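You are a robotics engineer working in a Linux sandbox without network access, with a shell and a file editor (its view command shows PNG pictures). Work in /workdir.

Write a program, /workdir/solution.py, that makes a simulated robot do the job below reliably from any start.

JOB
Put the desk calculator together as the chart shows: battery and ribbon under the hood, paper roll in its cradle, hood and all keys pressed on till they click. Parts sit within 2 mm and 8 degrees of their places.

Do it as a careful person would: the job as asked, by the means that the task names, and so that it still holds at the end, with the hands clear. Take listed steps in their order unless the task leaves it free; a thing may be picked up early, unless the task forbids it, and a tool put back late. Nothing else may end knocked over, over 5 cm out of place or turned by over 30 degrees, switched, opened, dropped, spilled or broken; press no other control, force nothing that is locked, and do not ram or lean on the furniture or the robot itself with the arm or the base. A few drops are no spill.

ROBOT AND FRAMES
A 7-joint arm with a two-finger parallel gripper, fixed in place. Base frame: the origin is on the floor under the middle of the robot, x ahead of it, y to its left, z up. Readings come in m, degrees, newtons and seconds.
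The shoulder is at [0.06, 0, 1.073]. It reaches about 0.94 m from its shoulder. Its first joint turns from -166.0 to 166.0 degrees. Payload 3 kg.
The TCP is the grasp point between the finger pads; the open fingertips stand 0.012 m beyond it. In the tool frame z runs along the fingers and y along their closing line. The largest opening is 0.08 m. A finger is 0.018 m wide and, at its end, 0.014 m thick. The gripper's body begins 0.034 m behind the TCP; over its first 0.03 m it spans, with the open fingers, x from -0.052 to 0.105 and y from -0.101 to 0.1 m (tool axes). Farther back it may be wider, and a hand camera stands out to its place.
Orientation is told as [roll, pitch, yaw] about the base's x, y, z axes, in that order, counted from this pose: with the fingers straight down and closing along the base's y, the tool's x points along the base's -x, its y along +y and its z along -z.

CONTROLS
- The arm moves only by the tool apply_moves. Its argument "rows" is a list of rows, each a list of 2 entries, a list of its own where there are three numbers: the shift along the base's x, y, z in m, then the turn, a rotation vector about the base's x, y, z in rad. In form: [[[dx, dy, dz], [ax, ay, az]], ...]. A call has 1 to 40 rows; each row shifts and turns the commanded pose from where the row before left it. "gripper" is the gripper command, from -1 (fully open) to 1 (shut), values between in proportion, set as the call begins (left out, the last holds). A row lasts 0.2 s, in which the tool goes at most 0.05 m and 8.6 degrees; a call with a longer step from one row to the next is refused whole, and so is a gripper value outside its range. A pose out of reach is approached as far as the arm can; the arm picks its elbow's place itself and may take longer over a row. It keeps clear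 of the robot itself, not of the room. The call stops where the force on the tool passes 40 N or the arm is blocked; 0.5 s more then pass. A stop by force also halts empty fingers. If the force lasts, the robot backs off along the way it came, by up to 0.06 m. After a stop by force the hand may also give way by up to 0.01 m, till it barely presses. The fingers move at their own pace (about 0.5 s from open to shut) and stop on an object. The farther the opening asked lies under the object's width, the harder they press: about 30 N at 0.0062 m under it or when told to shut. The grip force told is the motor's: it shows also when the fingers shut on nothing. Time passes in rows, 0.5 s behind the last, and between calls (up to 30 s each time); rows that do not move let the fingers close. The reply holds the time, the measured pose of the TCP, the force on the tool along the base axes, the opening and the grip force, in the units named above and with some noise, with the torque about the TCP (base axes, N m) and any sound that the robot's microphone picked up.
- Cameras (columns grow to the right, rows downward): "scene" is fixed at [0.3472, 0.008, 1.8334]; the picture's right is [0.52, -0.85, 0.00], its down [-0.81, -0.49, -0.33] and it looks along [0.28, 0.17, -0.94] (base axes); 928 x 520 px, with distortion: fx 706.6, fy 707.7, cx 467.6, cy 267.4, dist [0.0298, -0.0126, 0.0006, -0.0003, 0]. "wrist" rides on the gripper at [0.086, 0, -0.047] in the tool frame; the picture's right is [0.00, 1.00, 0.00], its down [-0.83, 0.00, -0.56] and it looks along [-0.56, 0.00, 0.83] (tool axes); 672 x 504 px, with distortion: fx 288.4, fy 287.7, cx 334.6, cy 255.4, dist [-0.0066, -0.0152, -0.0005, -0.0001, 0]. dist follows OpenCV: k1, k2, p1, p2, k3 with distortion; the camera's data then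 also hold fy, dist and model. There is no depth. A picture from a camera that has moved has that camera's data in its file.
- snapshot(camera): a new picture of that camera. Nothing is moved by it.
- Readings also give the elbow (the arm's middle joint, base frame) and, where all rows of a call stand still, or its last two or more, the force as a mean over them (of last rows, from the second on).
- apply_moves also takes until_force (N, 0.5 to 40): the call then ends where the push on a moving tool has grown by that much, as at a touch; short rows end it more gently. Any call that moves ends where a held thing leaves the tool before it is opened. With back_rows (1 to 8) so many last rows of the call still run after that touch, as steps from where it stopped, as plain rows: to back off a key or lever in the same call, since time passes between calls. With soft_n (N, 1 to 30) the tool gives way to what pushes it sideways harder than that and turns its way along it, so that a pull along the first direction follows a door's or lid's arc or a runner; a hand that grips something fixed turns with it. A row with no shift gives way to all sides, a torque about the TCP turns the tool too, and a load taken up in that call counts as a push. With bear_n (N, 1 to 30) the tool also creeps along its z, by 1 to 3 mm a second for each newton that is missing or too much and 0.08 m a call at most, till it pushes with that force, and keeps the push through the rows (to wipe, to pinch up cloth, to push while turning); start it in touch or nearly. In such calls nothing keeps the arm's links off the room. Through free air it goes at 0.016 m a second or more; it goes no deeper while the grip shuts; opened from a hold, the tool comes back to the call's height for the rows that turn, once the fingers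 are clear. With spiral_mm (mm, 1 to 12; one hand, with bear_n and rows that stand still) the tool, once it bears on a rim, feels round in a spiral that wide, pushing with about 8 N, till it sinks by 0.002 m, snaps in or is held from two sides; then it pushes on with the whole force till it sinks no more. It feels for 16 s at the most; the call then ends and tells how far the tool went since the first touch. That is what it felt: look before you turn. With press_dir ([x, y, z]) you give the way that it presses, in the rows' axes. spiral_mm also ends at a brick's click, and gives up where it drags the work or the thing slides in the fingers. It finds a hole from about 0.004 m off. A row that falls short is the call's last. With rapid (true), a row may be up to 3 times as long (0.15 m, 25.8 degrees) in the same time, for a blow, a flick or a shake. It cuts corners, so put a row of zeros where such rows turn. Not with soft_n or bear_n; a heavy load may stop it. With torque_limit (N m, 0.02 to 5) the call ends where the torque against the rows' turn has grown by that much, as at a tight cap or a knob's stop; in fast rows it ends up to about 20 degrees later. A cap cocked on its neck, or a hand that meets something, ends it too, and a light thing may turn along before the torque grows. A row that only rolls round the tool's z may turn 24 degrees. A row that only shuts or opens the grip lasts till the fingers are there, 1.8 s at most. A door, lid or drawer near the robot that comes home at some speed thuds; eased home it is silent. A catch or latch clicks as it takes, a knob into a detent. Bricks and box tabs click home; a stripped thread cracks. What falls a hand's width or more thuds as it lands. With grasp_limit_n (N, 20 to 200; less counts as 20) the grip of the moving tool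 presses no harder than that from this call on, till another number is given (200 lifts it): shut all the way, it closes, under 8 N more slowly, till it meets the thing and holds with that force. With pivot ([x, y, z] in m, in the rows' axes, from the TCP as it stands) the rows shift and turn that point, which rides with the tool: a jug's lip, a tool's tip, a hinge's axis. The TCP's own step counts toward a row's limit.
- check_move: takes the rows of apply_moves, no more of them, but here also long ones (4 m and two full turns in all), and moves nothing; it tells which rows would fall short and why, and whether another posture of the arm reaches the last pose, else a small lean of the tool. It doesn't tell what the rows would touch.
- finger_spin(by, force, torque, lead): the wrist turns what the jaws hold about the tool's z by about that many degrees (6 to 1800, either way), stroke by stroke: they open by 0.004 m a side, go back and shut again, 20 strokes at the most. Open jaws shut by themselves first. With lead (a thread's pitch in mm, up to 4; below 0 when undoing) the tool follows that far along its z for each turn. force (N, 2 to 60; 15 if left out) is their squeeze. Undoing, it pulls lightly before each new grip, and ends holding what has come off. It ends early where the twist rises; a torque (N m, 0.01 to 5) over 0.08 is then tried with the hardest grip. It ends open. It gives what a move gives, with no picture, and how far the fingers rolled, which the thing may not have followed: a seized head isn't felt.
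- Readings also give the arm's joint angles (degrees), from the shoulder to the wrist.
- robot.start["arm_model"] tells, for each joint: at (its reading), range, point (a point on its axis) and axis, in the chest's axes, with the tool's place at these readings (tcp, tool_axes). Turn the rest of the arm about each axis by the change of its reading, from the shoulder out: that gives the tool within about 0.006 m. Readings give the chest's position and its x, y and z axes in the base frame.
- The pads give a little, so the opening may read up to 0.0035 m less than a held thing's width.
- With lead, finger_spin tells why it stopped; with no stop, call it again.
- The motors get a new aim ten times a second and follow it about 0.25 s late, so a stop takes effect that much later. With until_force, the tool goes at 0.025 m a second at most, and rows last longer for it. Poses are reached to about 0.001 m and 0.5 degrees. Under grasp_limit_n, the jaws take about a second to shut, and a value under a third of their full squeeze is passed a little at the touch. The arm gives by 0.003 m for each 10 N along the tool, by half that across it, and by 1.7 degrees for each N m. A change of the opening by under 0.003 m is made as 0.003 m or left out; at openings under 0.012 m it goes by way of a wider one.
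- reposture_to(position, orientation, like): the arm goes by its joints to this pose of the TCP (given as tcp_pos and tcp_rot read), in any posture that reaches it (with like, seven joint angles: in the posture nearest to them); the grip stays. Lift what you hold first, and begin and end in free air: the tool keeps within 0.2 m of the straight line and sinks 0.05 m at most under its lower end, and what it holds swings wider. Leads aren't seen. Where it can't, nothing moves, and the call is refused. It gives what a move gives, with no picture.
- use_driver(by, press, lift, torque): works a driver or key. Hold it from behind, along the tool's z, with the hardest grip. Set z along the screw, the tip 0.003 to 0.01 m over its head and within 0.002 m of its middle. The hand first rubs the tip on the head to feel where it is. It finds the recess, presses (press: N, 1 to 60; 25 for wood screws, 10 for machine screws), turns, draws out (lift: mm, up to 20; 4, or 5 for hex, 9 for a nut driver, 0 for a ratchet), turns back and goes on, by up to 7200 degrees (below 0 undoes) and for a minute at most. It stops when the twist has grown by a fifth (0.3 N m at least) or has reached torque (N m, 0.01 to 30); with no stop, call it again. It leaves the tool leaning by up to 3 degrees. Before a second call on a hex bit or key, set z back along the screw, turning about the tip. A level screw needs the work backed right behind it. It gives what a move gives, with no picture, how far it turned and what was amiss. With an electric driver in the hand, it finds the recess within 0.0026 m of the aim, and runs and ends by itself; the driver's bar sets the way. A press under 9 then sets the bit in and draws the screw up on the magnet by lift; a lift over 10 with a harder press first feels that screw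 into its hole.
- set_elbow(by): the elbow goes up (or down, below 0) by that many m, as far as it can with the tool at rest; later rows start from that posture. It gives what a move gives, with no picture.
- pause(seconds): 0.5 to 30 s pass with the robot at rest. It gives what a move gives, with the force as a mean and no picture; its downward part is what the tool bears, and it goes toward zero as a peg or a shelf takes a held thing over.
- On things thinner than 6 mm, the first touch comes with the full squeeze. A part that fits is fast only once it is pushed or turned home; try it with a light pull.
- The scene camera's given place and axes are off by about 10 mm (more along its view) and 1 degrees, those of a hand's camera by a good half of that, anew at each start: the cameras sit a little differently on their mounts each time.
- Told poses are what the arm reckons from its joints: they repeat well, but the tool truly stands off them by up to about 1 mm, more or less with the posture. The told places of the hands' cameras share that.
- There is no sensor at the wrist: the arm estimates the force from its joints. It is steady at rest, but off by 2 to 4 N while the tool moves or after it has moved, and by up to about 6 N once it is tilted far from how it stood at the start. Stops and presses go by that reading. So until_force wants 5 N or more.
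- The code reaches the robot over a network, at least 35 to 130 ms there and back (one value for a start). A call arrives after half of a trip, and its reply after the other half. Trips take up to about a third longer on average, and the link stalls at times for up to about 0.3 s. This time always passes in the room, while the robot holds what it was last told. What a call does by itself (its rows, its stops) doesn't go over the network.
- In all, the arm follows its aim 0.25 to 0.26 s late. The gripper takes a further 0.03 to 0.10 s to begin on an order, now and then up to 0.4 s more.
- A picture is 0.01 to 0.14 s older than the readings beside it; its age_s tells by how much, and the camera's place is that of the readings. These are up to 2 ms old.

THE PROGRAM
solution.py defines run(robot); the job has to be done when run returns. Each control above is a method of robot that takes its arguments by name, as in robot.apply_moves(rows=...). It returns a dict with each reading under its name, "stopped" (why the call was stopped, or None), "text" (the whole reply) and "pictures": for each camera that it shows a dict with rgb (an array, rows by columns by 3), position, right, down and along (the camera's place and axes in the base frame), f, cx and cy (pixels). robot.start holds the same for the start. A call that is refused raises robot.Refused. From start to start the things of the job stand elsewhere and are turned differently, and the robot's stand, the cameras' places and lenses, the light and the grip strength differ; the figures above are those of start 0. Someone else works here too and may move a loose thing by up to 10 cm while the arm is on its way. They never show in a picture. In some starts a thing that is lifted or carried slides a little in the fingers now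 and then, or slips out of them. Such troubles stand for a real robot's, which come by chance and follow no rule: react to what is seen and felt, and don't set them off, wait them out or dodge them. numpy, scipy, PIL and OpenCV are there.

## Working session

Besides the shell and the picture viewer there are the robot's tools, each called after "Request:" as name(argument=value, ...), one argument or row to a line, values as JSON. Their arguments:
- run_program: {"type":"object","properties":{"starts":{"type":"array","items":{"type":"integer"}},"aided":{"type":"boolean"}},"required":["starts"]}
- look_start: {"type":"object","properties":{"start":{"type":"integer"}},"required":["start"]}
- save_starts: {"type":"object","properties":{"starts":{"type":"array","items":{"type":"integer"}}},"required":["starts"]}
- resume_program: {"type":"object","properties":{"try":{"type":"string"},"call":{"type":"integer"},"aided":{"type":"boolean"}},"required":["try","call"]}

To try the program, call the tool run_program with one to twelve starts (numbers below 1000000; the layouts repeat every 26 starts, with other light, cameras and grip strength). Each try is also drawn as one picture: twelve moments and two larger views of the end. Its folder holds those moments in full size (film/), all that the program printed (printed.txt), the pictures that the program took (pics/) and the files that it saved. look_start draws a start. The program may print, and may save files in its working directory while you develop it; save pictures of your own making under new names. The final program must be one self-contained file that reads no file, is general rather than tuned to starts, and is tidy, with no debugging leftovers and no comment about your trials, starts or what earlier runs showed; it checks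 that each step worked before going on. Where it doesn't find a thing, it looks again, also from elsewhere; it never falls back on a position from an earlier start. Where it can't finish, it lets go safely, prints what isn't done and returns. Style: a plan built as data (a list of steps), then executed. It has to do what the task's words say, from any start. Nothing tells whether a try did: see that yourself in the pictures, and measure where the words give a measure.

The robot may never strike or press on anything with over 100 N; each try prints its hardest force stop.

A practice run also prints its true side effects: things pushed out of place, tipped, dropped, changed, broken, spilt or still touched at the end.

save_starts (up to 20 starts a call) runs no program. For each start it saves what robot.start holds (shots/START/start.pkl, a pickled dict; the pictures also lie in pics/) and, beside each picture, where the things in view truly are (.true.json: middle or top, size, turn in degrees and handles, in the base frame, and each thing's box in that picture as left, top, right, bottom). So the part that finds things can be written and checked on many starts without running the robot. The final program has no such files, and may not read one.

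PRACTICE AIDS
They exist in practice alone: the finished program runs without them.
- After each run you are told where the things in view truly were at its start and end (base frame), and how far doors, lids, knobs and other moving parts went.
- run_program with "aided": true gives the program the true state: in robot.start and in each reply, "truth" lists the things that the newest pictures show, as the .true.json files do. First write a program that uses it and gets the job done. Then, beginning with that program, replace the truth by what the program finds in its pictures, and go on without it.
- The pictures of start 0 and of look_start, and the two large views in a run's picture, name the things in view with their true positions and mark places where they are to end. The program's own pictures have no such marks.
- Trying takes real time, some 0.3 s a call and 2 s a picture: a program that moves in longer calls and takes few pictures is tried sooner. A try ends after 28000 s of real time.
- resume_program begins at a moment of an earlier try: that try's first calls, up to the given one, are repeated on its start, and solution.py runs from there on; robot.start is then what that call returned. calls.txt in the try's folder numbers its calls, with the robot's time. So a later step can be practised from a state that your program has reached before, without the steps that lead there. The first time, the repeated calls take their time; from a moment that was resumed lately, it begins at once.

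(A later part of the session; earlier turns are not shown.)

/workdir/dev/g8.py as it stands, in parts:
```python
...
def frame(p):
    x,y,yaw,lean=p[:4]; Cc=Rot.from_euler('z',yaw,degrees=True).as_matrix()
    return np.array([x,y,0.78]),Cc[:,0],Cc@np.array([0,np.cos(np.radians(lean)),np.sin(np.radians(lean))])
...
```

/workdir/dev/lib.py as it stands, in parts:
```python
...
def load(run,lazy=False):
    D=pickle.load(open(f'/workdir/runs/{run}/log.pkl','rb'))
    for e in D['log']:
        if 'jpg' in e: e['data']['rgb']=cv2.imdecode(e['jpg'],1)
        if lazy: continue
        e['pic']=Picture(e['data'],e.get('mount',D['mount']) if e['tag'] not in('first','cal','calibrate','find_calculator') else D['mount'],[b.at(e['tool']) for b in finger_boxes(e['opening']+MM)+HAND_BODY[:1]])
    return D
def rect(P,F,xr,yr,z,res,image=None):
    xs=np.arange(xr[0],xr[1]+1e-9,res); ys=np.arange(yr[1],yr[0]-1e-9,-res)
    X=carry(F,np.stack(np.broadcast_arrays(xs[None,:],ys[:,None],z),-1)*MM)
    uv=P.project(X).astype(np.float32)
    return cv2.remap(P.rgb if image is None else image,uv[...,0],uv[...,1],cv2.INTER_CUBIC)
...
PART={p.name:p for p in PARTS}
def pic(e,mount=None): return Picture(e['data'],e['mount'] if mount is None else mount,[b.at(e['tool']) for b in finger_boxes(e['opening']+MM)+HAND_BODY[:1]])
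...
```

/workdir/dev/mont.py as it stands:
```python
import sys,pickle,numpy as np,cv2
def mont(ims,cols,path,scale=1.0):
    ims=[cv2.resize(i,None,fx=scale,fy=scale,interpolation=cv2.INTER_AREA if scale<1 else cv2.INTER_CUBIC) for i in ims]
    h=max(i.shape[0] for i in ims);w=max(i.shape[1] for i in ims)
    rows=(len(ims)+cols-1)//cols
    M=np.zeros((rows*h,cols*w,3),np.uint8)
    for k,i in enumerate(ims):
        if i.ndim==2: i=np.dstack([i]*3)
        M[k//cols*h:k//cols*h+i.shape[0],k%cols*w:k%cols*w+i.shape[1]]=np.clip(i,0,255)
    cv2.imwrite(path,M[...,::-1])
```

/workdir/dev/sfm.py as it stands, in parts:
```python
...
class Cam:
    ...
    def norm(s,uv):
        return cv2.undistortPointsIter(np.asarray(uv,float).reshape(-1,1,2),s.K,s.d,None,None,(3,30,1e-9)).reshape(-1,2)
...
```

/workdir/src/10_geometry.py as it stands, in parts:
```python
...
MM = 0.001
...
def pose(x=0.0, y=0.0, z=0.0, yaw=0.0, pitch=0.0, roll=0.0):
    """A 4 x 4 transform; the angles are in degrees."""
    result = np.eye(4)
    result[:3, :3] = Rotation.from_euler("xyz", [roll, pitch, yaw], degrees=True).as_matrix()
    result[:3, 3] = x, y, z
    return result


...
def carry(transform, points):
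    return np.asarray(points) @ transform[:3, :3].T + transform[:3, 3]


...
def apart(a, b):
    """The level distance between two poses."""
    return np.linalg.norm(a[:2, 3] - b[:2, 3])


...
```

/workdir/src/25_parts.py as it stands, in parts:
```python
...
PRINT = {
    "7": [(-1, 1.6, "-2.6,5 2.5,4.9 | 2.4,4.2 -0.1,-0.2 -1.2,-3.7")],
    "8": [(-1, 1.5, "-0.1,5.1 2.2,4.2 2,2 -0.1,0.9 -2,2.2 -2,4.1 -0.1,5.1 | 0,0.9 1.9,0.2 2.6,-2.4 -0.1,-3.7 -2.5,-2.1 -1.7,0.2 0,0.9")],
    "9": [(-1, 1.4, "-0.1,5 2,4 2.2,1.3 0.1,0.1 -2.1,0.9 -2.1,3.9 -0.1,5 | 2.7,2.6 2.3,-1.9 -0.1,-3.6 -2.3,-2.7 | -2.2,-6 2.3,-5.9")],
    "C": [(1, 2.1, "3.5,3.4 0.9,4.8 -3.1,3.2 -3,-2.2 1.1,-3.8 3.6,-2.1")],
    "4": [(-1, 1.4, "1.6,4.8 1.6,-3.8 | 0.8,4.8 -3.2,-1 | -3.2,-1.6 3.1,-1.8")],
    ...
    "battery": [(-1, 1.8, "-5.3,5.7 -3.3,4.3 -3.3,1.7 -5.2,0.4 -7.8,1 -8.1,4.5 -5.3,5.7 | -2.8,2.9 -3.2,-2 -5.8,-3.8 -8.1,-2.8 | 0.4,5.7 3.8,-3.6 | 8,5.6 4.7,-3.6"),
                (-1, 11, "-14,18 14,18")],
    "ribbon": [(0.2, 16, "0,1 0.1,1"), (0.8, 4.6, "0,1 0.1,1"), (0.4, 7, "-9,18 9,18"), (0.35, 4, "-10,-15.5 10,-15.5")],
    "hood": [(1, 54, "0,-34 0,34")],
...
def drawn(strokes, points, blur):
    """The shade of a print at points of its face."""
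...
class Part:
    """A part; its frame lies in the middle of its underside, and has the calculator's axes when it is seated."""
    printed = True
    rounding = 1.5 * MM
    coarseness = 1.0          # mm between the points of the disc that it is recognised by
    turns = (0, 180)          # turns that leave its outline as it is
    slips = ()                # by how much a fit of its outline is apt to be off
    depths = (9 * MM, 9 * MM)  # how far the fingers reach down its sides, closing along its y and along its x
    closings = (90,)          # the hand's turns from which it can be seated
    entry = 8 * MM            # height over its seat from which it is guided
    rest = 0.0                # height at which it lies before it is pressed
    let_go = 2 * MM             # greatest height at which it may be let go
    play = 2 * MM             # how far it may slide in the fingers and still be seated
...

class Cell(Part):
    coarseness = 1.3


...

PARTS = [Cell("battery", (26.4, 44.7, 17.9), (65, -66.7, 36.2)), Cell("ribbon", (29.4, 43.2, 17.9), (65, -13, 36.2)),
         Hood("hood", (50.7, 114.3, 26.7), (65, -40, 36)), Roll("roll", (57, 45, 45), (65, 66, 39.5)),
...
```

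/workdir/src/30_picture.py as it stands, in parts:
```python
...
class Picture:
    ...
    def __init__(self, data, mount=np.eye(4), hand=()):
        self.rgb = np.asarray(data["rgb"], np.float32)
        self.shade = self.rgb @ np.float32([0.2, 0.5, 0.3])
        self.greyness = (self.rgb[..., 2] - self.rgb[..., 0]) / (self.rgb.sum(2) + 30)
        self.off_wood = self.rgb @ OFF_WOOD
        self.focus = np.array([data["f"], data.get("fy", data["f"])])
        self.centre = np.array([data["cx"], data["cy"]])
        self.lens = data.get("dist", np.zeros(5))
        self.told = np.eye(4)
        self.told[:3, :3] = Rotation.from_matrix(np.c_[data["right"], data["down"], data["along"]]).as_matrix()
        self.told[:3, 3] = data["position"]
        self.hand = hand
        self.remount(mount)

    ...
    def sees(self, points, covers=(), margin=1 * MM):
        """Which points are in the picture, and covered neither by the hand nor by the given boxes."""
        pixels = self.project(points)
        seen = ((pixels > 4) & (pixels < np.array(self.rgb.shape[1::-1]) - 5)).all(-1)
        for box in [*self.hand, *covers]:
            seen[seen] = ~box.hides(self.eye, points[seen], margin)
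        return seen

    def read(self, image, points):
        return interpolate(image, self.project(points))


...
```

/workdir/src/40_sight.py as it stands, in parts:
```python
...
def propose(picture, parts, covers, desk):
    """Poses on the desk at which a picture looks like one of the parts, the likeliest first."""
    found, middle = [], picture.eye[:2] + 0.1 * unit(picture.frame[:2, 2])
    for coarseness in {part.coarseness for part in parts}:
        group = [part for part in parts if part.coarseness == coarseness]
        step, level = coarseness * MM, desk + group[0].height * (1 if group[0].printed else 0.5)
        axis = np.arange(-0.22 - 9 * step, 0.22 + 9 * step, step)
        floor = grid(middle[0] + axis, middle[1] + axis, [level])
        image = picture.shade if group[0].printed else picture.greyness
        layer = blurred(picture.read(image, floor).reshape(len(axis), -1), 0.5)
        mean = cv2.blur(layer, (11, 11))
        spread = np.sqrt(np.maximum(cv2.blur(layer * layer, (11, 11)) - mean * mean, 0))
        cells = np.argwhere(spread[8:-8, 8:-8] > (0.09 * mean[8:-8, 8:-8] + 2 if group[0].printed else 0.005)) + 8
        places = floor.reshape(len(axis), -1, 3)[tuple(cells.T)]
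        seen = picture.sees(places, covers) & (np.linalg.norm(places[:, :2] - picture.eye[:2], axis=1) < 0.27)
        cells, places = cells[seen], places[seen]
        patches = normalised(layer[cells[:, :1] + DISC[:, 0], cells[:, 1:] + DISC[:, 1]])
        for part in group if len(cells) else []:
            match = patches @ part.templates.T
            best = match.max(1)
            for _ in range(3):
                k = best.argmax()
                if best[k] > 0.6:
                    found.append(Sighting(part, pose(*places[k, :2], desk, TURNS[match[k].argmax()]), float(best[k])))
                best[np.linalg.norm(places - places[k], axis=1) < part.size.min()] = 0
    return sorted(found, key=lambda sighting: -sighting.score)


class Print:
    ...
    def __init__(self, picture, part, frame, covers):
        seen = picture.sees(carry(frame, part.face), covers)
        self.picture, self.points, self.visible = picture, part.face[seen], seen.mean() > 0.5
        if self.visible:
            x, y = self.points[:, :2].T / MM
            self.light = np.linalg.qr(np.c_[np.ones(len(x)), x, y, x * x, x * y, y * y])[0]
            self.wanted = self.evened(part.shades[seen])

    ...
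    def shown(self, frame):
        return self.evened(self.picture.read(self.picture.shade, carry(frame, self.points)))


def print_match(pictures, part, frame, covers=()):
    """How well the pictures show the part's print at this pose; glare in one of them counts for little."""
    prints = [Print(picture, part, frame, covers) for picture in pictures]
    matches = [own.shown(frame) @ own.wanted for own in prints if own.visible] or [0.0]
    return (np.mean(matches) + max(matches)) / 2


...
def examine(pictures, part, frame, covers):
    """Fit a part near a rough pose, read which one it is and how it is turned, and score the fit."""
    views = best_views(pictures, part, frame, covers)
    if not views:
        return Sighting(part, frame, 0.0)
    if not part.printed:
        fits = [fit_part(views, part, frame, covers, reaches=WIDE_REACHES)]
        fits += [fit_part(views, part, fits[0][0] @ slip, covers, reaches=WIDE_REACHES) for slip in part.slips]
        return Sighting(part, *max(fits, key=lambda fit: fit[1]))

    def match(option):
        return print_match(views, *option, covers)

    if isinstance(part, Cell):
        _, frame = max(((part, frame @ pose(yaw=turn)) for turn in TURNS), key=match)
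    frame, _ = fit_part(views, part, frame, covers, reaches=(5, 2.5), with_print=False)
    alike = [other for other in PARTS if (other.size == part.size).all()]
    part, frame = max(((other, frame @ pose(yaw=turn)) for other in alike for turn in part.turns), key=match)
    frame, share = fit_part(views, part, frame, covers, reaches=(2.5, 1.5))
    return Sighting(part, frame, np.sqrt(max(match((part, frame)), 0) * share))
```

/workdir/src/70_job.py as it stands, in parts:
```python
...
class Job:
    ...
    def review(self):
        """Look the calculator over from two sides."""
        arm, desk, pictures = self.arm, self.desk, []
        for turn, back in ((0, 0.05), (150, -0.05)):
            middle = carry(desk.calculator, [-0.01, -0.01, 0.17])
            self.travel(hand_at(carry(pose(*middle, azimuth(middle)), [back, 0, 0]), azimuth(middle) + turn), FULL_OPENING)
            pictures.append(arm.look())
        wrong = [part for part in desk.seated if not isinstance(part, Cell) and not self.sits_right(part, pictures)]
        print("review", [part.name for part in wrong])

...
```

```bash
cd /workdir; python3 - <<'E'
def edit(p,*pairs):
    s=open(p).read()
    for a,b in pairs:
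        assert s.count(a)==1,(p,a,s.count(a))
        s=s.replace(a,b)
    open(p,'w').write(s)
edit('src/25_parts.py',
 ("    rounding = 1.5 * MM\n","    tint = (0.2, 0.5, 0.3)    # the mix of red, green and blue that shows its print best, also under glare\n    rounding = 1.5 * MM\n"),
 ("class Cell(Part):\n    coarseness = 1.3\n","class Battery(Part):\n    tint, coarseness = (0.3, 0.7, -0.9), 1.3\n\n\nclass Ribbon(Part):\n    tint, coarseness = (0.56, -0.85, 0.59), 1.3\n"),
 ('Cell("battery"','Battery("battery"'),('Cell("ribbon"','Ribbon("ribbon"'),
 ('"ribbon": [(0.2, 16, "0,1 0.1,1"), (0.8, 4.6, "0,1 0.1,1"), (0.4, 7, "-9,18 9,18"), (0.35, 4, "-10,-15.5 10,-15.5")],',
  '"ribbon": [(0.16, 16, "0,1 0.1,1"), (0.4, 4.6, "0,1 0.1,1"), (1, 7, "-9,18 9,18"), (0.2, 4, "-10,-15.5 10,-15.5")],'),
 ('(-1, 11, "-14,18 14,18")]','(-1, 11, "-14,18 14,18"), (-0.3, 2.6, "-8.5,-11.2 8.5,-11.2")]'))
edit('src/30_picture.py',("        self.shade = self.rgb @ np.float32([0.2, 0.5, 0.3])\n",""))
edit('src/40_sight.py',
 ("""    for coarseness in {part.coarseness for part in parts}:
        group = [part for part in parts if part.coarseness == coarseness]
        step, level = coarseness * MM, desk""","""    for kind in {type(part) for part in parts}:
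        group = [part for part in parts if type(part) is kind]
        step, level = kind.coarseness * MM, desk"""),
 ("(1 if group[0].printed else 0.5)","(1 if kind.printed else 0.5)"),
 ("picture.shade if group[0].printed else","picture.rgb @ np.float32(kind.tint) if kind.printed else"),
 ("+ 2 if group[0].printed else 0.005","+ 2 if kind.printed else 0.005"),
 ("part.face[seen], seen.mean() > 0.5\n","part.face[seen], seen.mean() > 0.5\n        self.image = picture.rgb @ np.float32(part.tint)\n"),
 ("self.picture.read(self.picture.shade, carry","self.picture.read(self.image, carry"),
 ("    if isinstance(part, Cell):\n","    if not isinstance(part, Key):\n"))
edit('src/70_job.py',("if not isinstance(part, Cell) and","if not isinstance(part, (Battery, Ribbon)) and"))
E
cat > dev/c2.py <<'E'
exec(open('dev/lib.py').read())
A={'battery':[],'ribbon':[]}
for run in ('013_start0','013_start13','013_start1','013_start2','008_start9'):
  D=load(run,True)
  for name in A:
    part=PART[name]; out=[]
    for i,e in enumerate(D['log']):
        if name in e.get('lying',{}): F0=e['lying'][name]; break
    last=None
    for i,e in enumerate(D['log'][8:34]):
        if e['held']==name or name in e.get('seated',[]): break
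        e['data']['rgb']=cv2.imdecode(e['jpg'],1); P=pic(e)
        if P.sees(carry(F0,part.hull)).mean()<0.9 or np.linalg.norm(P.eye-F0[:3,3])>0.3: continue
        if last is not None and np.linalg.norm(P.eye-last)<0.01: continue
        last=P.eye
        s=examine([P],part,F0,[]); pr=[g for g in propose(P,[part],[],D['calc'][2,3])]
        rank=[(k,g.score) for k,g in enumerate(pr) if apart(g.frame,s.frame)<0.005]
        out.append('%.2f(m%.2f f%.2f p%s)'%(s.score,print_match([P],part,s.frame),print_match([P],part,s.frame@pose(yaw=180)),'%d:%.2f'%rank[0] if rank else '-'))
        if s.score>0.8 and np.linalg.norm(P.eye-F0[:3,3])<0.22: A[name].append(rect(P,s.frame,(-16,16),(-24,24),17.9,0.25)@np.float32(part.tint))
    print(run[4:],name,*out)
ims=[]
for n in A:
    m=np.mean(A[n],0); ims.append(m)
    xs=np.arange(-16,16.01,.25); ys=np.arange(24,-24.01,-.25); X=np.stack(np.broadcast_arrays(xs[None,:],ys[:,None],0),-1).reshape(-1,3)*MM
    ims.append(drawn(PRINT[n],X,0.6).reshape(m.shape))
mont([cv2.cvtColor(cv2.resize(cv2.normalize(m,None,0,255,cv2.NORM_MINMAX).astype(np.uint8),None,fx=2,fy=2),cv2.COLOR_GRAY2RGB) for m in ims],4,'/tmp/a.png',1)
E
python3 dev/c2.py
```

```text
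start0 battery 0.90(m0.92 f0.03 p0:0.86) 0.94(m0.91 f0.01 p0:0.92) 0.98(m0.96 f0.03 p0:0.96) 0.97(m0.98 f-0.01 p0:0.91)
start0 ribbon 0.96(m0.96 f0.01 p0:0.99) 0.97(m0.96 f-0.01 p0:0.97) 0.94(m0.97 f0.02 p0:0.98) 0.60(m0.92 f0.01 p0:0.96) 0.97(m0.94 f0.05 p0:0.96) 0.97(m0.95 f0.05 p0:0.98) 0.98(m0.96 f-0.03 p0:0.98) 0.95(m0.96 f0.02 p0:0.98) 0.29(m0.18 f-0.22 p-) 0.33(m0.25 f-0.23 p-) 0.26(m0.15 f-0.23 p-) 0.21(m0.09 f-0.18 p-) 0.28(m0.17 f-0.23 p-) 0.19(m0.09 f-0.18 p-)
start13 battery 0.96(m0.92 f0.05 p0:0.86) 0.75(m0.78 f0.18 p0:0.72) 0.99(m0.98 f0.02 p0:0.91) 0.97(m0.95 f0.00 p0:0.94) 0.85(m0.97 f0.02 p0:0.91) 0.90(m0.92 f0.04 p0:0.88) 0.80(m0.70 f-0.13 p-) 0.98(m0.96 f-0.06 p0:0.92) 0.99(m0.97 f0.00 p0:0.90)
start13 ribbon 0.96(m0.98 f-0.01 p0:0.99) 0.90(m0.97 f0.02 p0:0.97) 0.96(m0.96 f0.06 p0:0.99) 0.98(m0.96 f0.09 p0:0.99) 0.98(m0.96 f0.08 p0:0.96) 0.98(m0.96 f0.05 p0:0.98) 0.95(m0.95 f0.10 p0:0.99)
start1 battery 0.91(m0.93 f0.03 p0:0.93) 0.90(m0.94 f0.02 p0:0.90) 0.89(m0.94 f0.02 p0:0.91) 0.79(m0.92 f-0.05 p0:0.82) 0.92(m0.94 f0.03 p0:0.87) 0.94(m0.93 f-0.05 p0:0.84) 0.94(m0.94 f0.03 p0:0.91) 0.90(m0.93 f-0.07 p0:0.80) 0.88(m0.93 f0.01 p0:0.92) 0.91(m0.93 f-0.04 p0:0.85) 0.92(m0.93 f0.02 p0:0.90) 0.90(m0.93 f-0.06 p0:0.83) 0.93(m0.94 f0.02 p0:0.92) 0.88(m0.93 f-0.05 p0:0.86) 0.89(m0.94 f0.02 p0:0.91) 0.89(m0.93 f-0.05 p0:0.87) 0.91(m0.93 f0.03 p0:0.92) 0.75(m0.92 f-0.05 p0:0.83)
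start1 ribbon 0.97(m0.97 f0.03 p0:0.99) 0.96(m0.96 f0.06 p0:0.97) 0.98(m0.95 f0.04 p0:0.99) 0.98(m0.96 f0.04 p0:0.99) 0.87(m0.96 f0.02 p0:0.99) 0.97(m0.98 f-0.03 p0:0.99) 0.86(m0.96 f0.03 p0:0.99) 0.98(m0.98 f-0.02 p0:0.99) 0.87(m0.97 f0.02 p0:0.99) 0.97(m0.98 f-0.02 p0:0.99) 0.85(m0.96 f0.03 p0:0.99) 0.97(m0.98 f-0.02 p0:0.99) 0.86(m0.97 f0.03 p0:0.99) 0.98(m0.98 f-0.02 p0:0.99) 0.85(m0.96 f0.03 p0:0.99) 0.97(m0.98 f-0.02 p0:0.99) 0.85(m0.96 f0.03 p0:0.99) 0.97(m0.98 f-0.02 p0:0.99) 0.86(m0.96 f0.03 p0:0.99) 0.97(m0.98 f-0.03 p0:0.99)
start2 battery 0.95(m0.95 f-0.00 p0:0.91) 0.93(m0.96 f0.04 p0:0.90) 0.99(m0.98 f0.00 p0:0.92) 0.95(m0.91 f0.14 p0:0.87)
start2 ribbon 0.95(m0.97 f0.03 p0:0.98) 0.85(m0.91 f-0.00 p-) 0.89(m0.97 f0.03 p0:0.99) 0.82(m0.79 f0.15 p0:0.97) 0.55(m0.75 f0.14 p-) 0.98(m0.98 f-0.01 p0:0.98) 0.80(m0.76 f0.15 p0:0.96) 0.96(m0.98 f0.00 p0:0.99) 0.79(m0.75 f0.16 p0:0.97) 0.55(m0.75 f0.19 p-) 0.94(m0.97 f-0.01 p0:0.99)
start9 battery 0.97(m0.93 f0.01 p0:0.92) 0.90(m0.85 f0.17 p0:0.85) 0.95(m0.96 f-0.02 p0:0.89) 0.95(m0.97 f-0.05 p0:0.88) 0.22(m0.16 f0.07 p-) 0.14(m0.18 f0.01 p-)
start9 ribbon 0.96(m0.94 f0.02 p0:1.00) 0.95(m0.97 f-0.01 p0:0.98) 0.97(m0.97 f0.01 p0:0.99) 0.94(m0.91 f0.03 p0:0.97) 0.96(m0.95 f0.01 p0:0.99) 0.97(m0.96 f0.01 p0:0.99)
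```

View /tmp/a.png

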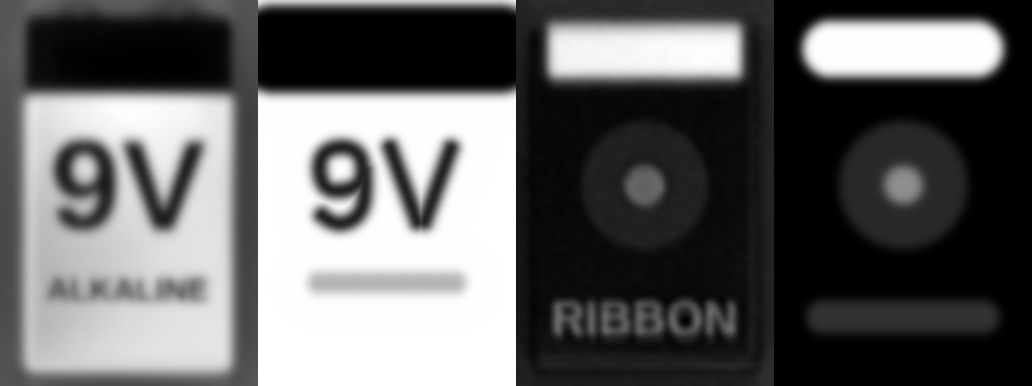

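```bash
cd /workdir; awk '/install:ribbon/{f=1} /insert:ribbon/{f=0} f' runs/013_start0/dev.txt | cut -c1-150 | head -40; grep -B6 -A16 "left the tool" runs/013_start0/dev.txt | cut -c1-150 | head -40; grep -A50 " review" runs/013_start0/dev.txt | grep -E "fit_part|sits" | paste - - | cut -c1-150
```

```text
 install:ribbon real 117
  pick:ribbon real 117
   approach:ribbon real 117
     -> plan_grip ('[0.00 0.00 20.90 | 0.0 0.0 180.0]', False, 55)
   #70 t117 n11 op55  [108.48 36.56 120.62 | 0.0 -0.1 149.4] e(0.3 0.2 -0.2) w54.9 F(-1 -1 0)  
   #71 look 25
     -> notice ribbon:0.94 ST:0.95 6:0.96
   #72 t119 n6   [159.91 5.45 54.87 | -0.1 -0.1 149.4] e(0.0 -0.3 -0.0) w54.9 F(1 -1 0)  
   #73 look 26
     -> examine ('ribbon', 0.92, '[0.05 0.07 0.05 | 0.2 -0.1 0.2]')
     -> examine ('ribbon', 0.91, '[0.30 0.04 0.26 | 0.0 -0.0 0.4]')
   #74 t121 n1   [159.92 5.86 42.27 | -0.1 -0.1 149.4] e(-0.1 0.1 0.3) w54.9 F(1 0 1)  
   #75 t123 n7  uf [160.28 6.20 20.57 | -0.1 -0.1 149.4] e(0.3 0.5 -0.4) w54.9 F(0 1 3)  
   #76 t124 n1 op0  [160.21 6.13 20.67 | -0.1 -0.1 149.4] e(0.2 0.4 -0.3) w43.0 F(0 1 3)  
     -> pick [-0.01 0.00 20.61 | 0.0 0.0 180.0] from [733.76 136.58 780.79 | 0.2 -0.1 -75.5]
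  set_down real 127
   #77 t127 n8   [165.44 11.09 32.37 | -0.1 0.1 179.3] e(-0.1 0.5 -0.3) w43.0 F(-0 -0 1)  
   #78 t129 n8  uf [165.87 10.93 20.87 | -0.1 0.1 179.8] e(0.3 0.4 0.7) w43.0 F(1 1 4)  
   #79 t130 n1 op53  [165.65 10.44 20.37 | -0.1 0.1 179.8] e(0.1 -0.1 0.2) w53.2 F(1 1 2)  
   #80 t131 n3   [165.43 10.55 59.97 | -0.1 0.1 179.8] e(-0.1 -0.0 -0.2) w53.2 F(-1 0 -1)  
  pick:ribbon real 134
   approach:ribbon real 134
     -> plan_grip ('[0.00 0.00 20.90 | 0.0 0.0 90.0]', True, 41)
   #81 t135 n17 op41  [165.91 70.21 120.61 | -0.0 -0.0 89.6] e(-0.2 -0.4 -0.3) w41.3 F(0 2 1)  
   #82 look 27
     -> notice 6:0.92
    find:ribbon real 138
   #83 t139 n9 op80  [165.17 10.87 179.67 | -0.1 0.2 56.2] e(-0.4 0.1 -0.4) w80.1 F(1 -1 -0)  
   #84 look 28
     -> notice ribbon:0.86 0:0.79 hood:1.00 8:0.83 6:0.91
     -> plan_grip ('[0.00 0.00 20.90 | 0.0 0.0 90.0]', True, 41)
   #85 t142 n9 op41  [166.05 71.20 121.01 | -0.1 0.2 90.2] e(0.1 0.3 0.3) w40.9 F(-0 0 0)  
   #86 look 29
     -> notice ribbon:0.78 6:0.96
     -> plan_grip ('[0.00 0.00 20.90 | 0.0 0.0 -90.0]', True, 41)
   #87 t145 n4 op41  [165.63 72.76 120.81 | -0.1 0.2 90.2] e(-0.2 -0.2 -0.3) w40.9 F(-0 -1 -0)  
   #88 look 30
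     -> notice ribbon:0.79 6:0.95
   #89 t148 n6   [165.99 13.23 54.76 | -0.1 0.2 90.1] e(-0.0 0.3 -0.5) w40.9 F(-1 -1 1)  
   #90 look 31
     -> examine ('5', 0.89, '[0.23 -0.03 -0.23 | 0.1 0.0 -0.2]')
   #269 t468 n1   [-183.39 -105.03 38.81 | 0.0 -0.2 -7.5] e(-0.0 -0.0 -0.1) w31.1 F(0 -2 2)  
   #270 t470 n6  uf [-183.38 -105.19 22.11 | 0.0 -0.2 -7.5] e(-0.0 -0.1 0.2) w31.1 F(0 0 -0)  
   #271 t471 n1 op0  [-183.38 -105.19 22.21 | 0.0 -0.2 -7.5] e(-0.0 -0.2 0.2) w17.8 F(0 -0 -0)  
     -> pick [-0.02 0.00 21.35 | 0.0 0.0 0.0] from [412.93 300.97 781.25 | 0.0 0.1 -52.6]
  insert:5 real 515
   #272 t472 n12   [-172.21 -98.79 86.31 | 0.1 -0.1 -6.9] e(-119.2 -73.8 -0.0) w0.0 F(0 -0 1)  stopped in row 4: the held thing left the tool; the com
     TROUBLE insert:5 a move was stopped: stopped in row 4: the held thing left the tool; the commanded pose is now the measured one
     TROUBLE install:5 a move was stopped: stopped in row 4: the held thing left the tool; the commanded pose is now the measured one
 recover real 516
  find:5 real 516
   #273 t477 n18 op80  [-172.08 -98.44 180.41 | -0.1 -0.0 84.3] e(0.2 0.2 0.4) w79.8 F(-1 0 -1)  
   #274 look 68
     -> notice ADD:0.91 5:0.98 3:0.95 00:0.83
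 install:5 real 520
  pick:5 real 520
   approach:5 real 520
     -> plan_grip ('[0.00 0.00 21.10 | 0.0 0.0 0.0]', True, 31)
   #275 t482 n17 op31  [-121.19 -94.51 121.04 | -0.2 -0.1 -6.6] e(0.4 0.2 -0.1) w30.4 F(-1 -0 -0)  
   #276 look 69
     -> notice 00:0.91 3:0.97 5:0.97
   #277 t484 n6   [-181.25 -88.53 50.88 | -0.2 -0.1 -6.6] e(-0.2 0.1 -0.1) w30.4 F(-1 -0 -0)  
   #278 look 70
     -> examine ('5', 0.9, '[-0.16 -0.03 0.94 | 0.1 0.1 0.1]')
     -> examine ('5', 0.86, '[0.24 -0.10 -0.23 | 0.0 0.0 0.1]')
     -> fit_part ('[-0.49 0.60 0.13 | 0.7 0.4 0.6]', 0.93, -0.06)	     -> sits_right ('hood', True)
     -> fit_part ('[-1.07 1.15 -0.01 | 0.7 0.4 0.7]', 0.75, 0.22)	     -> sits_right ('roll', True)
     -> fit_part ('[0.24 0.23 0.84 | 0.8 -0.4 0.9]', 1.0, 0.98)	     -> sits_right ('7', True)
     -> fit_part ('[0.03 0.30 0.88 | 1.1 -0.5 -0.5]', 1.0, 0.97)	     -> sits_right ('8', True)
     -> fit_part ('[0.00 0.34 1.18 | 1.3 -0.5 0.3]', 1.0, 0.93)	     -> sits_right ('9', True)
     -> fit_part ('[-0.24 0.37 1.38 | 1.1 0.5 -3.2]', 0.81, 0.96)	     -> sits_right ('C', True)
     -> fit_part ('[0.30 0.30 0.93 | 0.0 -0.5 0.2]', 0.95, 0.96)	     -> sits_right ('4', True)
     -> fit_part ('[0.05 0.41 1.04 | 0.2 -0.1 0.1]', 0.99, 0.97)	     -> sits_right ('5', True)
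     -> fit_part ('[0.04 0.54 1.28 | 0.7 -0.2 -0.4]', 0.93, 0.93)	     -> sits_right ('6', True)
     -> fit_part ('[-0.24 0.85 1.19 | 2.6 0.2 -1.6]', 0.75, 0.95)	     -> sits_right ('ST', True)
     -> fit_part ('[0.34 0.45 0.86 | 0.1 -0.5 -1.4]', 0.96, 0.96)	     -> sits_right ('1', True)
     -> fit_part ('[0.05 0.77 1.02 | 1.6 0.7 0.6]', 1.0, 0.97)	     -> sits_right ('2', True)
     -> fit_part ('[-0.01 0.47 1.13 | -0.2 0.0 -0.7]', 1.0, 0.97)	     -> sits_right ('3', True)
     -> fit_part ('[0.27 0.93 1.47 | 1.8 -1.3 0.0]', 0.77, 0.94)	     -> sits_right ('ADD', True)
     -> fit_part ('[-0.13 0.19 0.31 | 0.4 -1.1 0.2]', 0.91, 0.98)	     -> sits_right ('0', True)
     -> fit_part ('[-0.01 0.59 0.72 | 1.0 -0.1 2.8]', 0.69, 0.96)	     -> sits_right ('00', True)
```

```bash
cd /workdir && ls -la . src dev && cat mk.sh && wc -l src/*.py && cat src/00_head.py src/10_geometry.py src/20_models.py
```

```text
.:
total 104
drwxr-xr-x  9 agent agent  4096 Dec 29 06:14 .
drwxr-xr-x 22 root  root   4096 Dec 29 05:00 ..
drwxr-xr-x  2 agent agent  4096 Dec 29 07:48 __pycache__
drwxr-xr-x  2 agent agent  4096 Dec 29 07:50 dev
-rwxr-xr-x  1 agent agent   132 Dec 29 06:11 mk.sh
drwxr-xr-x  2 agent agent  4096 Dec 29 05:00 pics
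drwxr-xr-x 20 agent agent  4096 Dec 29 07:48 runs
drwxr-xr-x 28 agent agent  4096 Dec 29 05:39 shots
-rw-r--r--  1 agent agent 64153 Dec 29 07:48 solution.py
drwxr-xr-x  2 agent agent  4096 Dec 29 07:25 src
drwxr-xr-x  3 agent agent  4096 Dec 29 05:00 start0

dev:
total 75744
drwxr-xr-x 2 agent agent     4096 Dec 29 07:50 .
drwxr-xr-x 9 agent agent     4096 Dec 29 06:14 ..
-rw-r--r-- 1 agent agent     2231 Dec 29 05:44 base.py
-rw-r--r-- 1 agent agent      848 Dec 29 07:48 c1.py
-rw-r--r-- 1 agent agent     1596 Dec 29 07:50 c2.py
-rw-r--r-- 1 agent agent     1464 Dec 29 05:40 e1.py
-rw-r--r-- 1 agent agent     1213 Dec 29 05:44 e2.py
-rw-r--r-- 1 agent agent     1166 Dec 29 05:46 e3.py
-rw-r--r-- 1 agent agent     3218 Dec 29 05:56 e4.py
-rw-r--r-- 1 agent agent     1229 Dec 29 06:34 e5.py
-rw-r--r-- 1 agent agent      869 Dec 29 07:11 exp1.py
-rw-r--r-- 1 agent agent     1802 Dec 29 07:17 exp2.py
-rw-r--r-- 1 agent agent     1230 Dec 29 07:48 exp3.py
-rw-r--r-- 1 agent agent     1015 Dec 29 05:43 g1.py
-rw-r--r-- 1 agent agent     2178 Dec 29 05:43 g2.py
-rw-r--r-- 1 agent agent     1512 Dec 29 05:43 g3.py
-rw-r--r-- 1 agent agent     1235 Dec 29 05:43 g4.py
-rw-r--r-- 1 agent agent     1645 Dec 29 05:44 g5.py
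-rw-r--r-- 1 agent agent      301 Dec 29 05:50 g6.py
-rw-r--r-- 1 agent agent     1334 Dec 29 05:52 g7.py
-rw-r--r-- 1 agent agent     1235 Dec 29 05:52 g8.py
-rw-r--r-- 1 agent agent      926 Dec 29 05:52 g9.py
-rw-r--r-- 1 agent agent      934 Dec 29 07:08 h1.py
-rw-r--r-- 1 agent agent      760 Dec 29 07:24 h2.py
-rw-r--r-- 1 agent agent     4341 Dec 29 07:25 hooks.py
-rw-r--r-- 1 agent agent     1196 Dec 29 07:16 k1.py
-rw-r--r-- 1 agent agent      552 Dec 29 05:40 kin.py
-rw-r--r-- 1 agent agent     2150 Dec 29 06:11 lib.py
-rw-r--r-- 1 agent agent      526 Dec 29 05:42 mont.py
-rw-r--r-- 1 agent agent      224 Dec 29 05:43 p9.npy
-rw-r--r-- 1 agent agent     1355 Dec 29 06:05 r1.py
-rw-r--r-- 1 agent agent     3019 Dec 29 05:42 sfm.py
-rw-r--r-- 1 agent agent     4203 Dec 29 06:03 strokes.pkl
-rw-r--r-- 1 agent agent     3757 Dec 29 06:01 strokes.py
-rw-r--r-- 1 agent agent      811 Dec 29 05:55 t1.py
-rw-r--r-- 1 agent agent      624 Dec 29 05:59 t2.py
-rw-r--r-- 1 agent agent     2580 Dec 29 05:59 t3.py
-rw-r--r-- 1 agent agent     1141 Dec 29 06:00 t4.py
-rw-r--r-- 1 agent agent      778 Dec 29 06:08 t5.py
-rw-r--r-- 1 agent agent      900 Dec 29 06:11 t6.py
-rw-r--r-- 1 agent agent     1005 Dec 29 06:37 t7.py
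-rw-r--r-- 1 agent agent     1094 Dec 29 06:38 t8.py
-rw-r--r-- 1 agent agent 77367985 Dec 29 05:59 tops13.pkl
-rw-r--r-- 1 agent agent      178 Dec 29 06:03 v1.py
-rw-r--r-- 1 agent agent      711 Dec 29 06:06 v2.py
-rw-r--r-- 1 agent agent      346 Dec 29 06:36 v3.py

src:
total 92
drwxr-xr-x 2 agent agent  4096 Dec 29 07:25 .
drwxr-xr-x 9 agent agent  4096 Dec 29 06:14 ..
-rw-r--r-- 1 agent agent   429 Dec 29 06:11 00_head.py
-rw-r--r-- 1 agent agent  3115 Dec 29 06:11 10_geometry.py
-rw-r--r-- 1 agent agent  1512 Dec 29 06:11 20_models.py
-rw-r--r-- 1 agent agent  6880 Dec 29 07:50 25_parts.py
-rw-r--r-- 1 agent agent  6295 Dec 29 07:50 30_picture.py
-rw-r--r-- 1 agent agent  5964 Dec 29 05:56 35_edges.py
-rw-r--r-- 1 agent agent  6223 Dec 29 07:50 40_sight.py
-rw-r--r-- 1 agent agent  6147 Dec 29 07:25 50_arm.py
-rw-r--r-- 1 agent agent  9624 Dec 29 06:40 60_desk.py
-rw-r--r-- 1 agent agent 15540 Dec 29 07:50 70_job.py
-rw-r--r-- 1 agent agent  1436 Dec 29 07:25 80_plan.py
#!/bin/sh
cd /workdir; cat src/*.py > solution.py; for f in "$@"; do cat $f >> solution.py; done; python3 -m py_compile solution.py
   14 src/00_head.py
   97 src/10_geometry.py
   32 src/20_models.py
  133 src/25_parts.py
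  133 src/30_picture.py
  118 src/35_edges.py
  121 src/40_sight.py
  147 src/50_arm.py
  189 src/60_desk.py
  308 src/70_job.py
   52 src/80_plan.py
 1344 total
"""Put the desk calculator together as its chart shows."""

from dataclasses import dataclass
from functools import lru_cache
from itertools import product

import cv2
import numpy as np
from numpy.linalg import inv
from scipy.interpolate import CubicSpline
from scipy.optimize import least_squares, minimize
from scipy.spatial import Delaunay, cKDTree
from scipy.spatial.transform import Rotation
from scipy.special import ndtr

# ---------------------------------------------------------------- geometry

MM = 0.001
UP = np.array([0.0, 0.0, 1.0])


def pose(x=0.0, y=0.0, z=0.0, yaw=0.0, pitch=0.0, roll=0.0):
    """A 4 x 4 transform; the angles are in degrees."""
    result = np.eye(4)
    result[:3, :3] = Rotation.from_euler("xyz", [roll, pitch, yaw], degrees=True).as_matrix()
    result[:3, 3] = x, y, z
    return result


def twist(step):
    """The transform of a shift (m) and a rotation vector (rad)."""
    result = np.eye(4)
    result[:3, :3] = cv2.Rodrigues(np.array(step[3:], float))[0]
    result[:3, 3] = step[:3]
    return result


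def untwist(transform):
    return np.r_[transform[:3, 3], Rotation.from_matrix(transform[:3, :3]).as_rotvec()]


def carry(transform, points):
    return np.asarray(points) @ transform[:3, :3].T + transform[:3, 3]


def raised(transform, height):
    result = transform.copy()
    result[2, 3] += height
    return result


def yaw_of(transform):
    return np.degrees(np.arctan2(-transform[0, 1], transform[1, 1]))


def tilt_of(transform):
    return np.degrees(np.arccos(np.clip(transform[2, 2], -1, 1)))


def apart(a, b):
    """The level distance between two poses."""
    return np.linalg.norm(a[:2, 3] - b[:2, 3])


def tilt_and_turn(a, b):
    """The angle between two poses, in degrees."""
    return np.degrees(np.linalg.norm(untwist(inv(a) @ b)[3:]))


def unit(vectors):
    return vectors / (np.linalg.norm(vectors, axis=-1, keepdims=True) + 1e-12)


def normalised(values):
    return unit(values - values.mean(-1, keepdims=True))


def grid(*axes):
    return np.stack(np.meshgrid(*axes, indexing="ij"), -1).reshape(-1, len(axes))


class Box:
    """A box between two corners (mm) in a frame."""

    def __init__(self, low, high, frame=np.eye(4)):
        self.low, self.high, self.frame = np.array(low) * MM, np.array(high) * MM, frame

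    def at(self, frame):
        return Box(self.low / MM, self.high / MM, frame @ self.frame)

    def corners(self, inset=0.0):
        return carry(self.frame, grid(*zip(self.low + inset, self.high - inset)))

    def points(self, spacing):
        counts = np.ceil((self.high - self.low) / spacing).astype(int) + 1
        points = grid(*map(np.linspace, self.low, self.high, counts))
        return carry(self.frame, points[((points == self.low) | (points == self.high)).any(1)])

    def distance(self, points):
        """How far points lie outside the box; below zero inside."""
        local = carry(inv(self.frame), points)
        over = np.maximum(self.low - local, local - self.high)
        return np.linalg.norm(np.maximum(over, 0), axis=-1) + np.minimum(over.max(-1), 0)

    def hides(self, eye, points, margin=0.0):
        """Which points the box covers when they are seen from the eye."""
        start = carry(inv(self.frame), eye)
        way = carry(inv(self.frame), points) - start + 1e-12
        a, b = (self.low - margin - start) / way, (self.high + margin - start) / way
        enter, leave = np.minimum(a, b).max(-1), np.maximum(a, b).min(-1)
        return (enter < leave) & (enter < 1) & (leave > 0)

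# ---------------------------------------------------------------- the robot and the fixed things (mm)

SHOULDER = np.array([0.06, 0.0, 1.073])
FINGERS_DOWN = np.diag([-1.0, 1.0, -1.0, 1.0])
FINGERTIP = 12 * MM
FULL_OPENING = 80 * MM
HAND_BODY = [Box((-22, -102, -64), (22, 102, -34)), Box((-33, -104, -125), (33, 104, -64)),
             Box((-53, -26, -105), (0, 26, -34)), Box((66, -20, -80), (106, 20, -34)),
             Box((20, -10, -125), (90, 10, -65)), Box((-55, -55, -290), (55, 55, -125))]


def finger_boxes(opening):
    half = opening / 2 / MM
    steps = [(-6, 12, 9, 14.5), (-12, -6, 9, 18), (-18, -12, 9, 22), (-40, -18, 11, 26.5)]
    return [Box((-side, low, back), (side, high, front)) for back, front, side, thick in steps
            for low, high in ((half, half + thick), (-half - thick, -half))]


NOMINAL_DESK = 0.78
DECK = Box((-105, -102.5, 0), (105, 102.5, 36))
PLATE = Box((-98, -98, 36.5), (20, 20, 36.6))
STEMS = Box((-87, -87, 36), (9, 9, 50))
BAY = Box((43, -94, 36), (87, 14, 43.4))
DISPLAY = Box((-98, 38, 36), (20, 98, 66))
CRADLE = Box((32, 45, 36), (98, 86, 56))

CHART_LEAN = 60.0
CHART = Box((-206, 0, -6), (206, 298, 0), twist([0, 0, 0, np.radians(CHART_LEAN), 0, 0]))
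CHART_PRINT = [((-206, 0, 206, 298), 1.0), ((-192, 12, 54, 252), 0.6), ((-177, 188, -51, 231), 0.15),
               ((-26, 183, 42, 236), 1.0), ((-182, 18, -44, 155), 0.3), ((-177, 23, -83, 150), 0.75),
               ((-21, 18, 39, 153), 0.95), ((-9, 90, 26, 141), 0.15), ((-6, 28, 24, 79), 0.2)]
```

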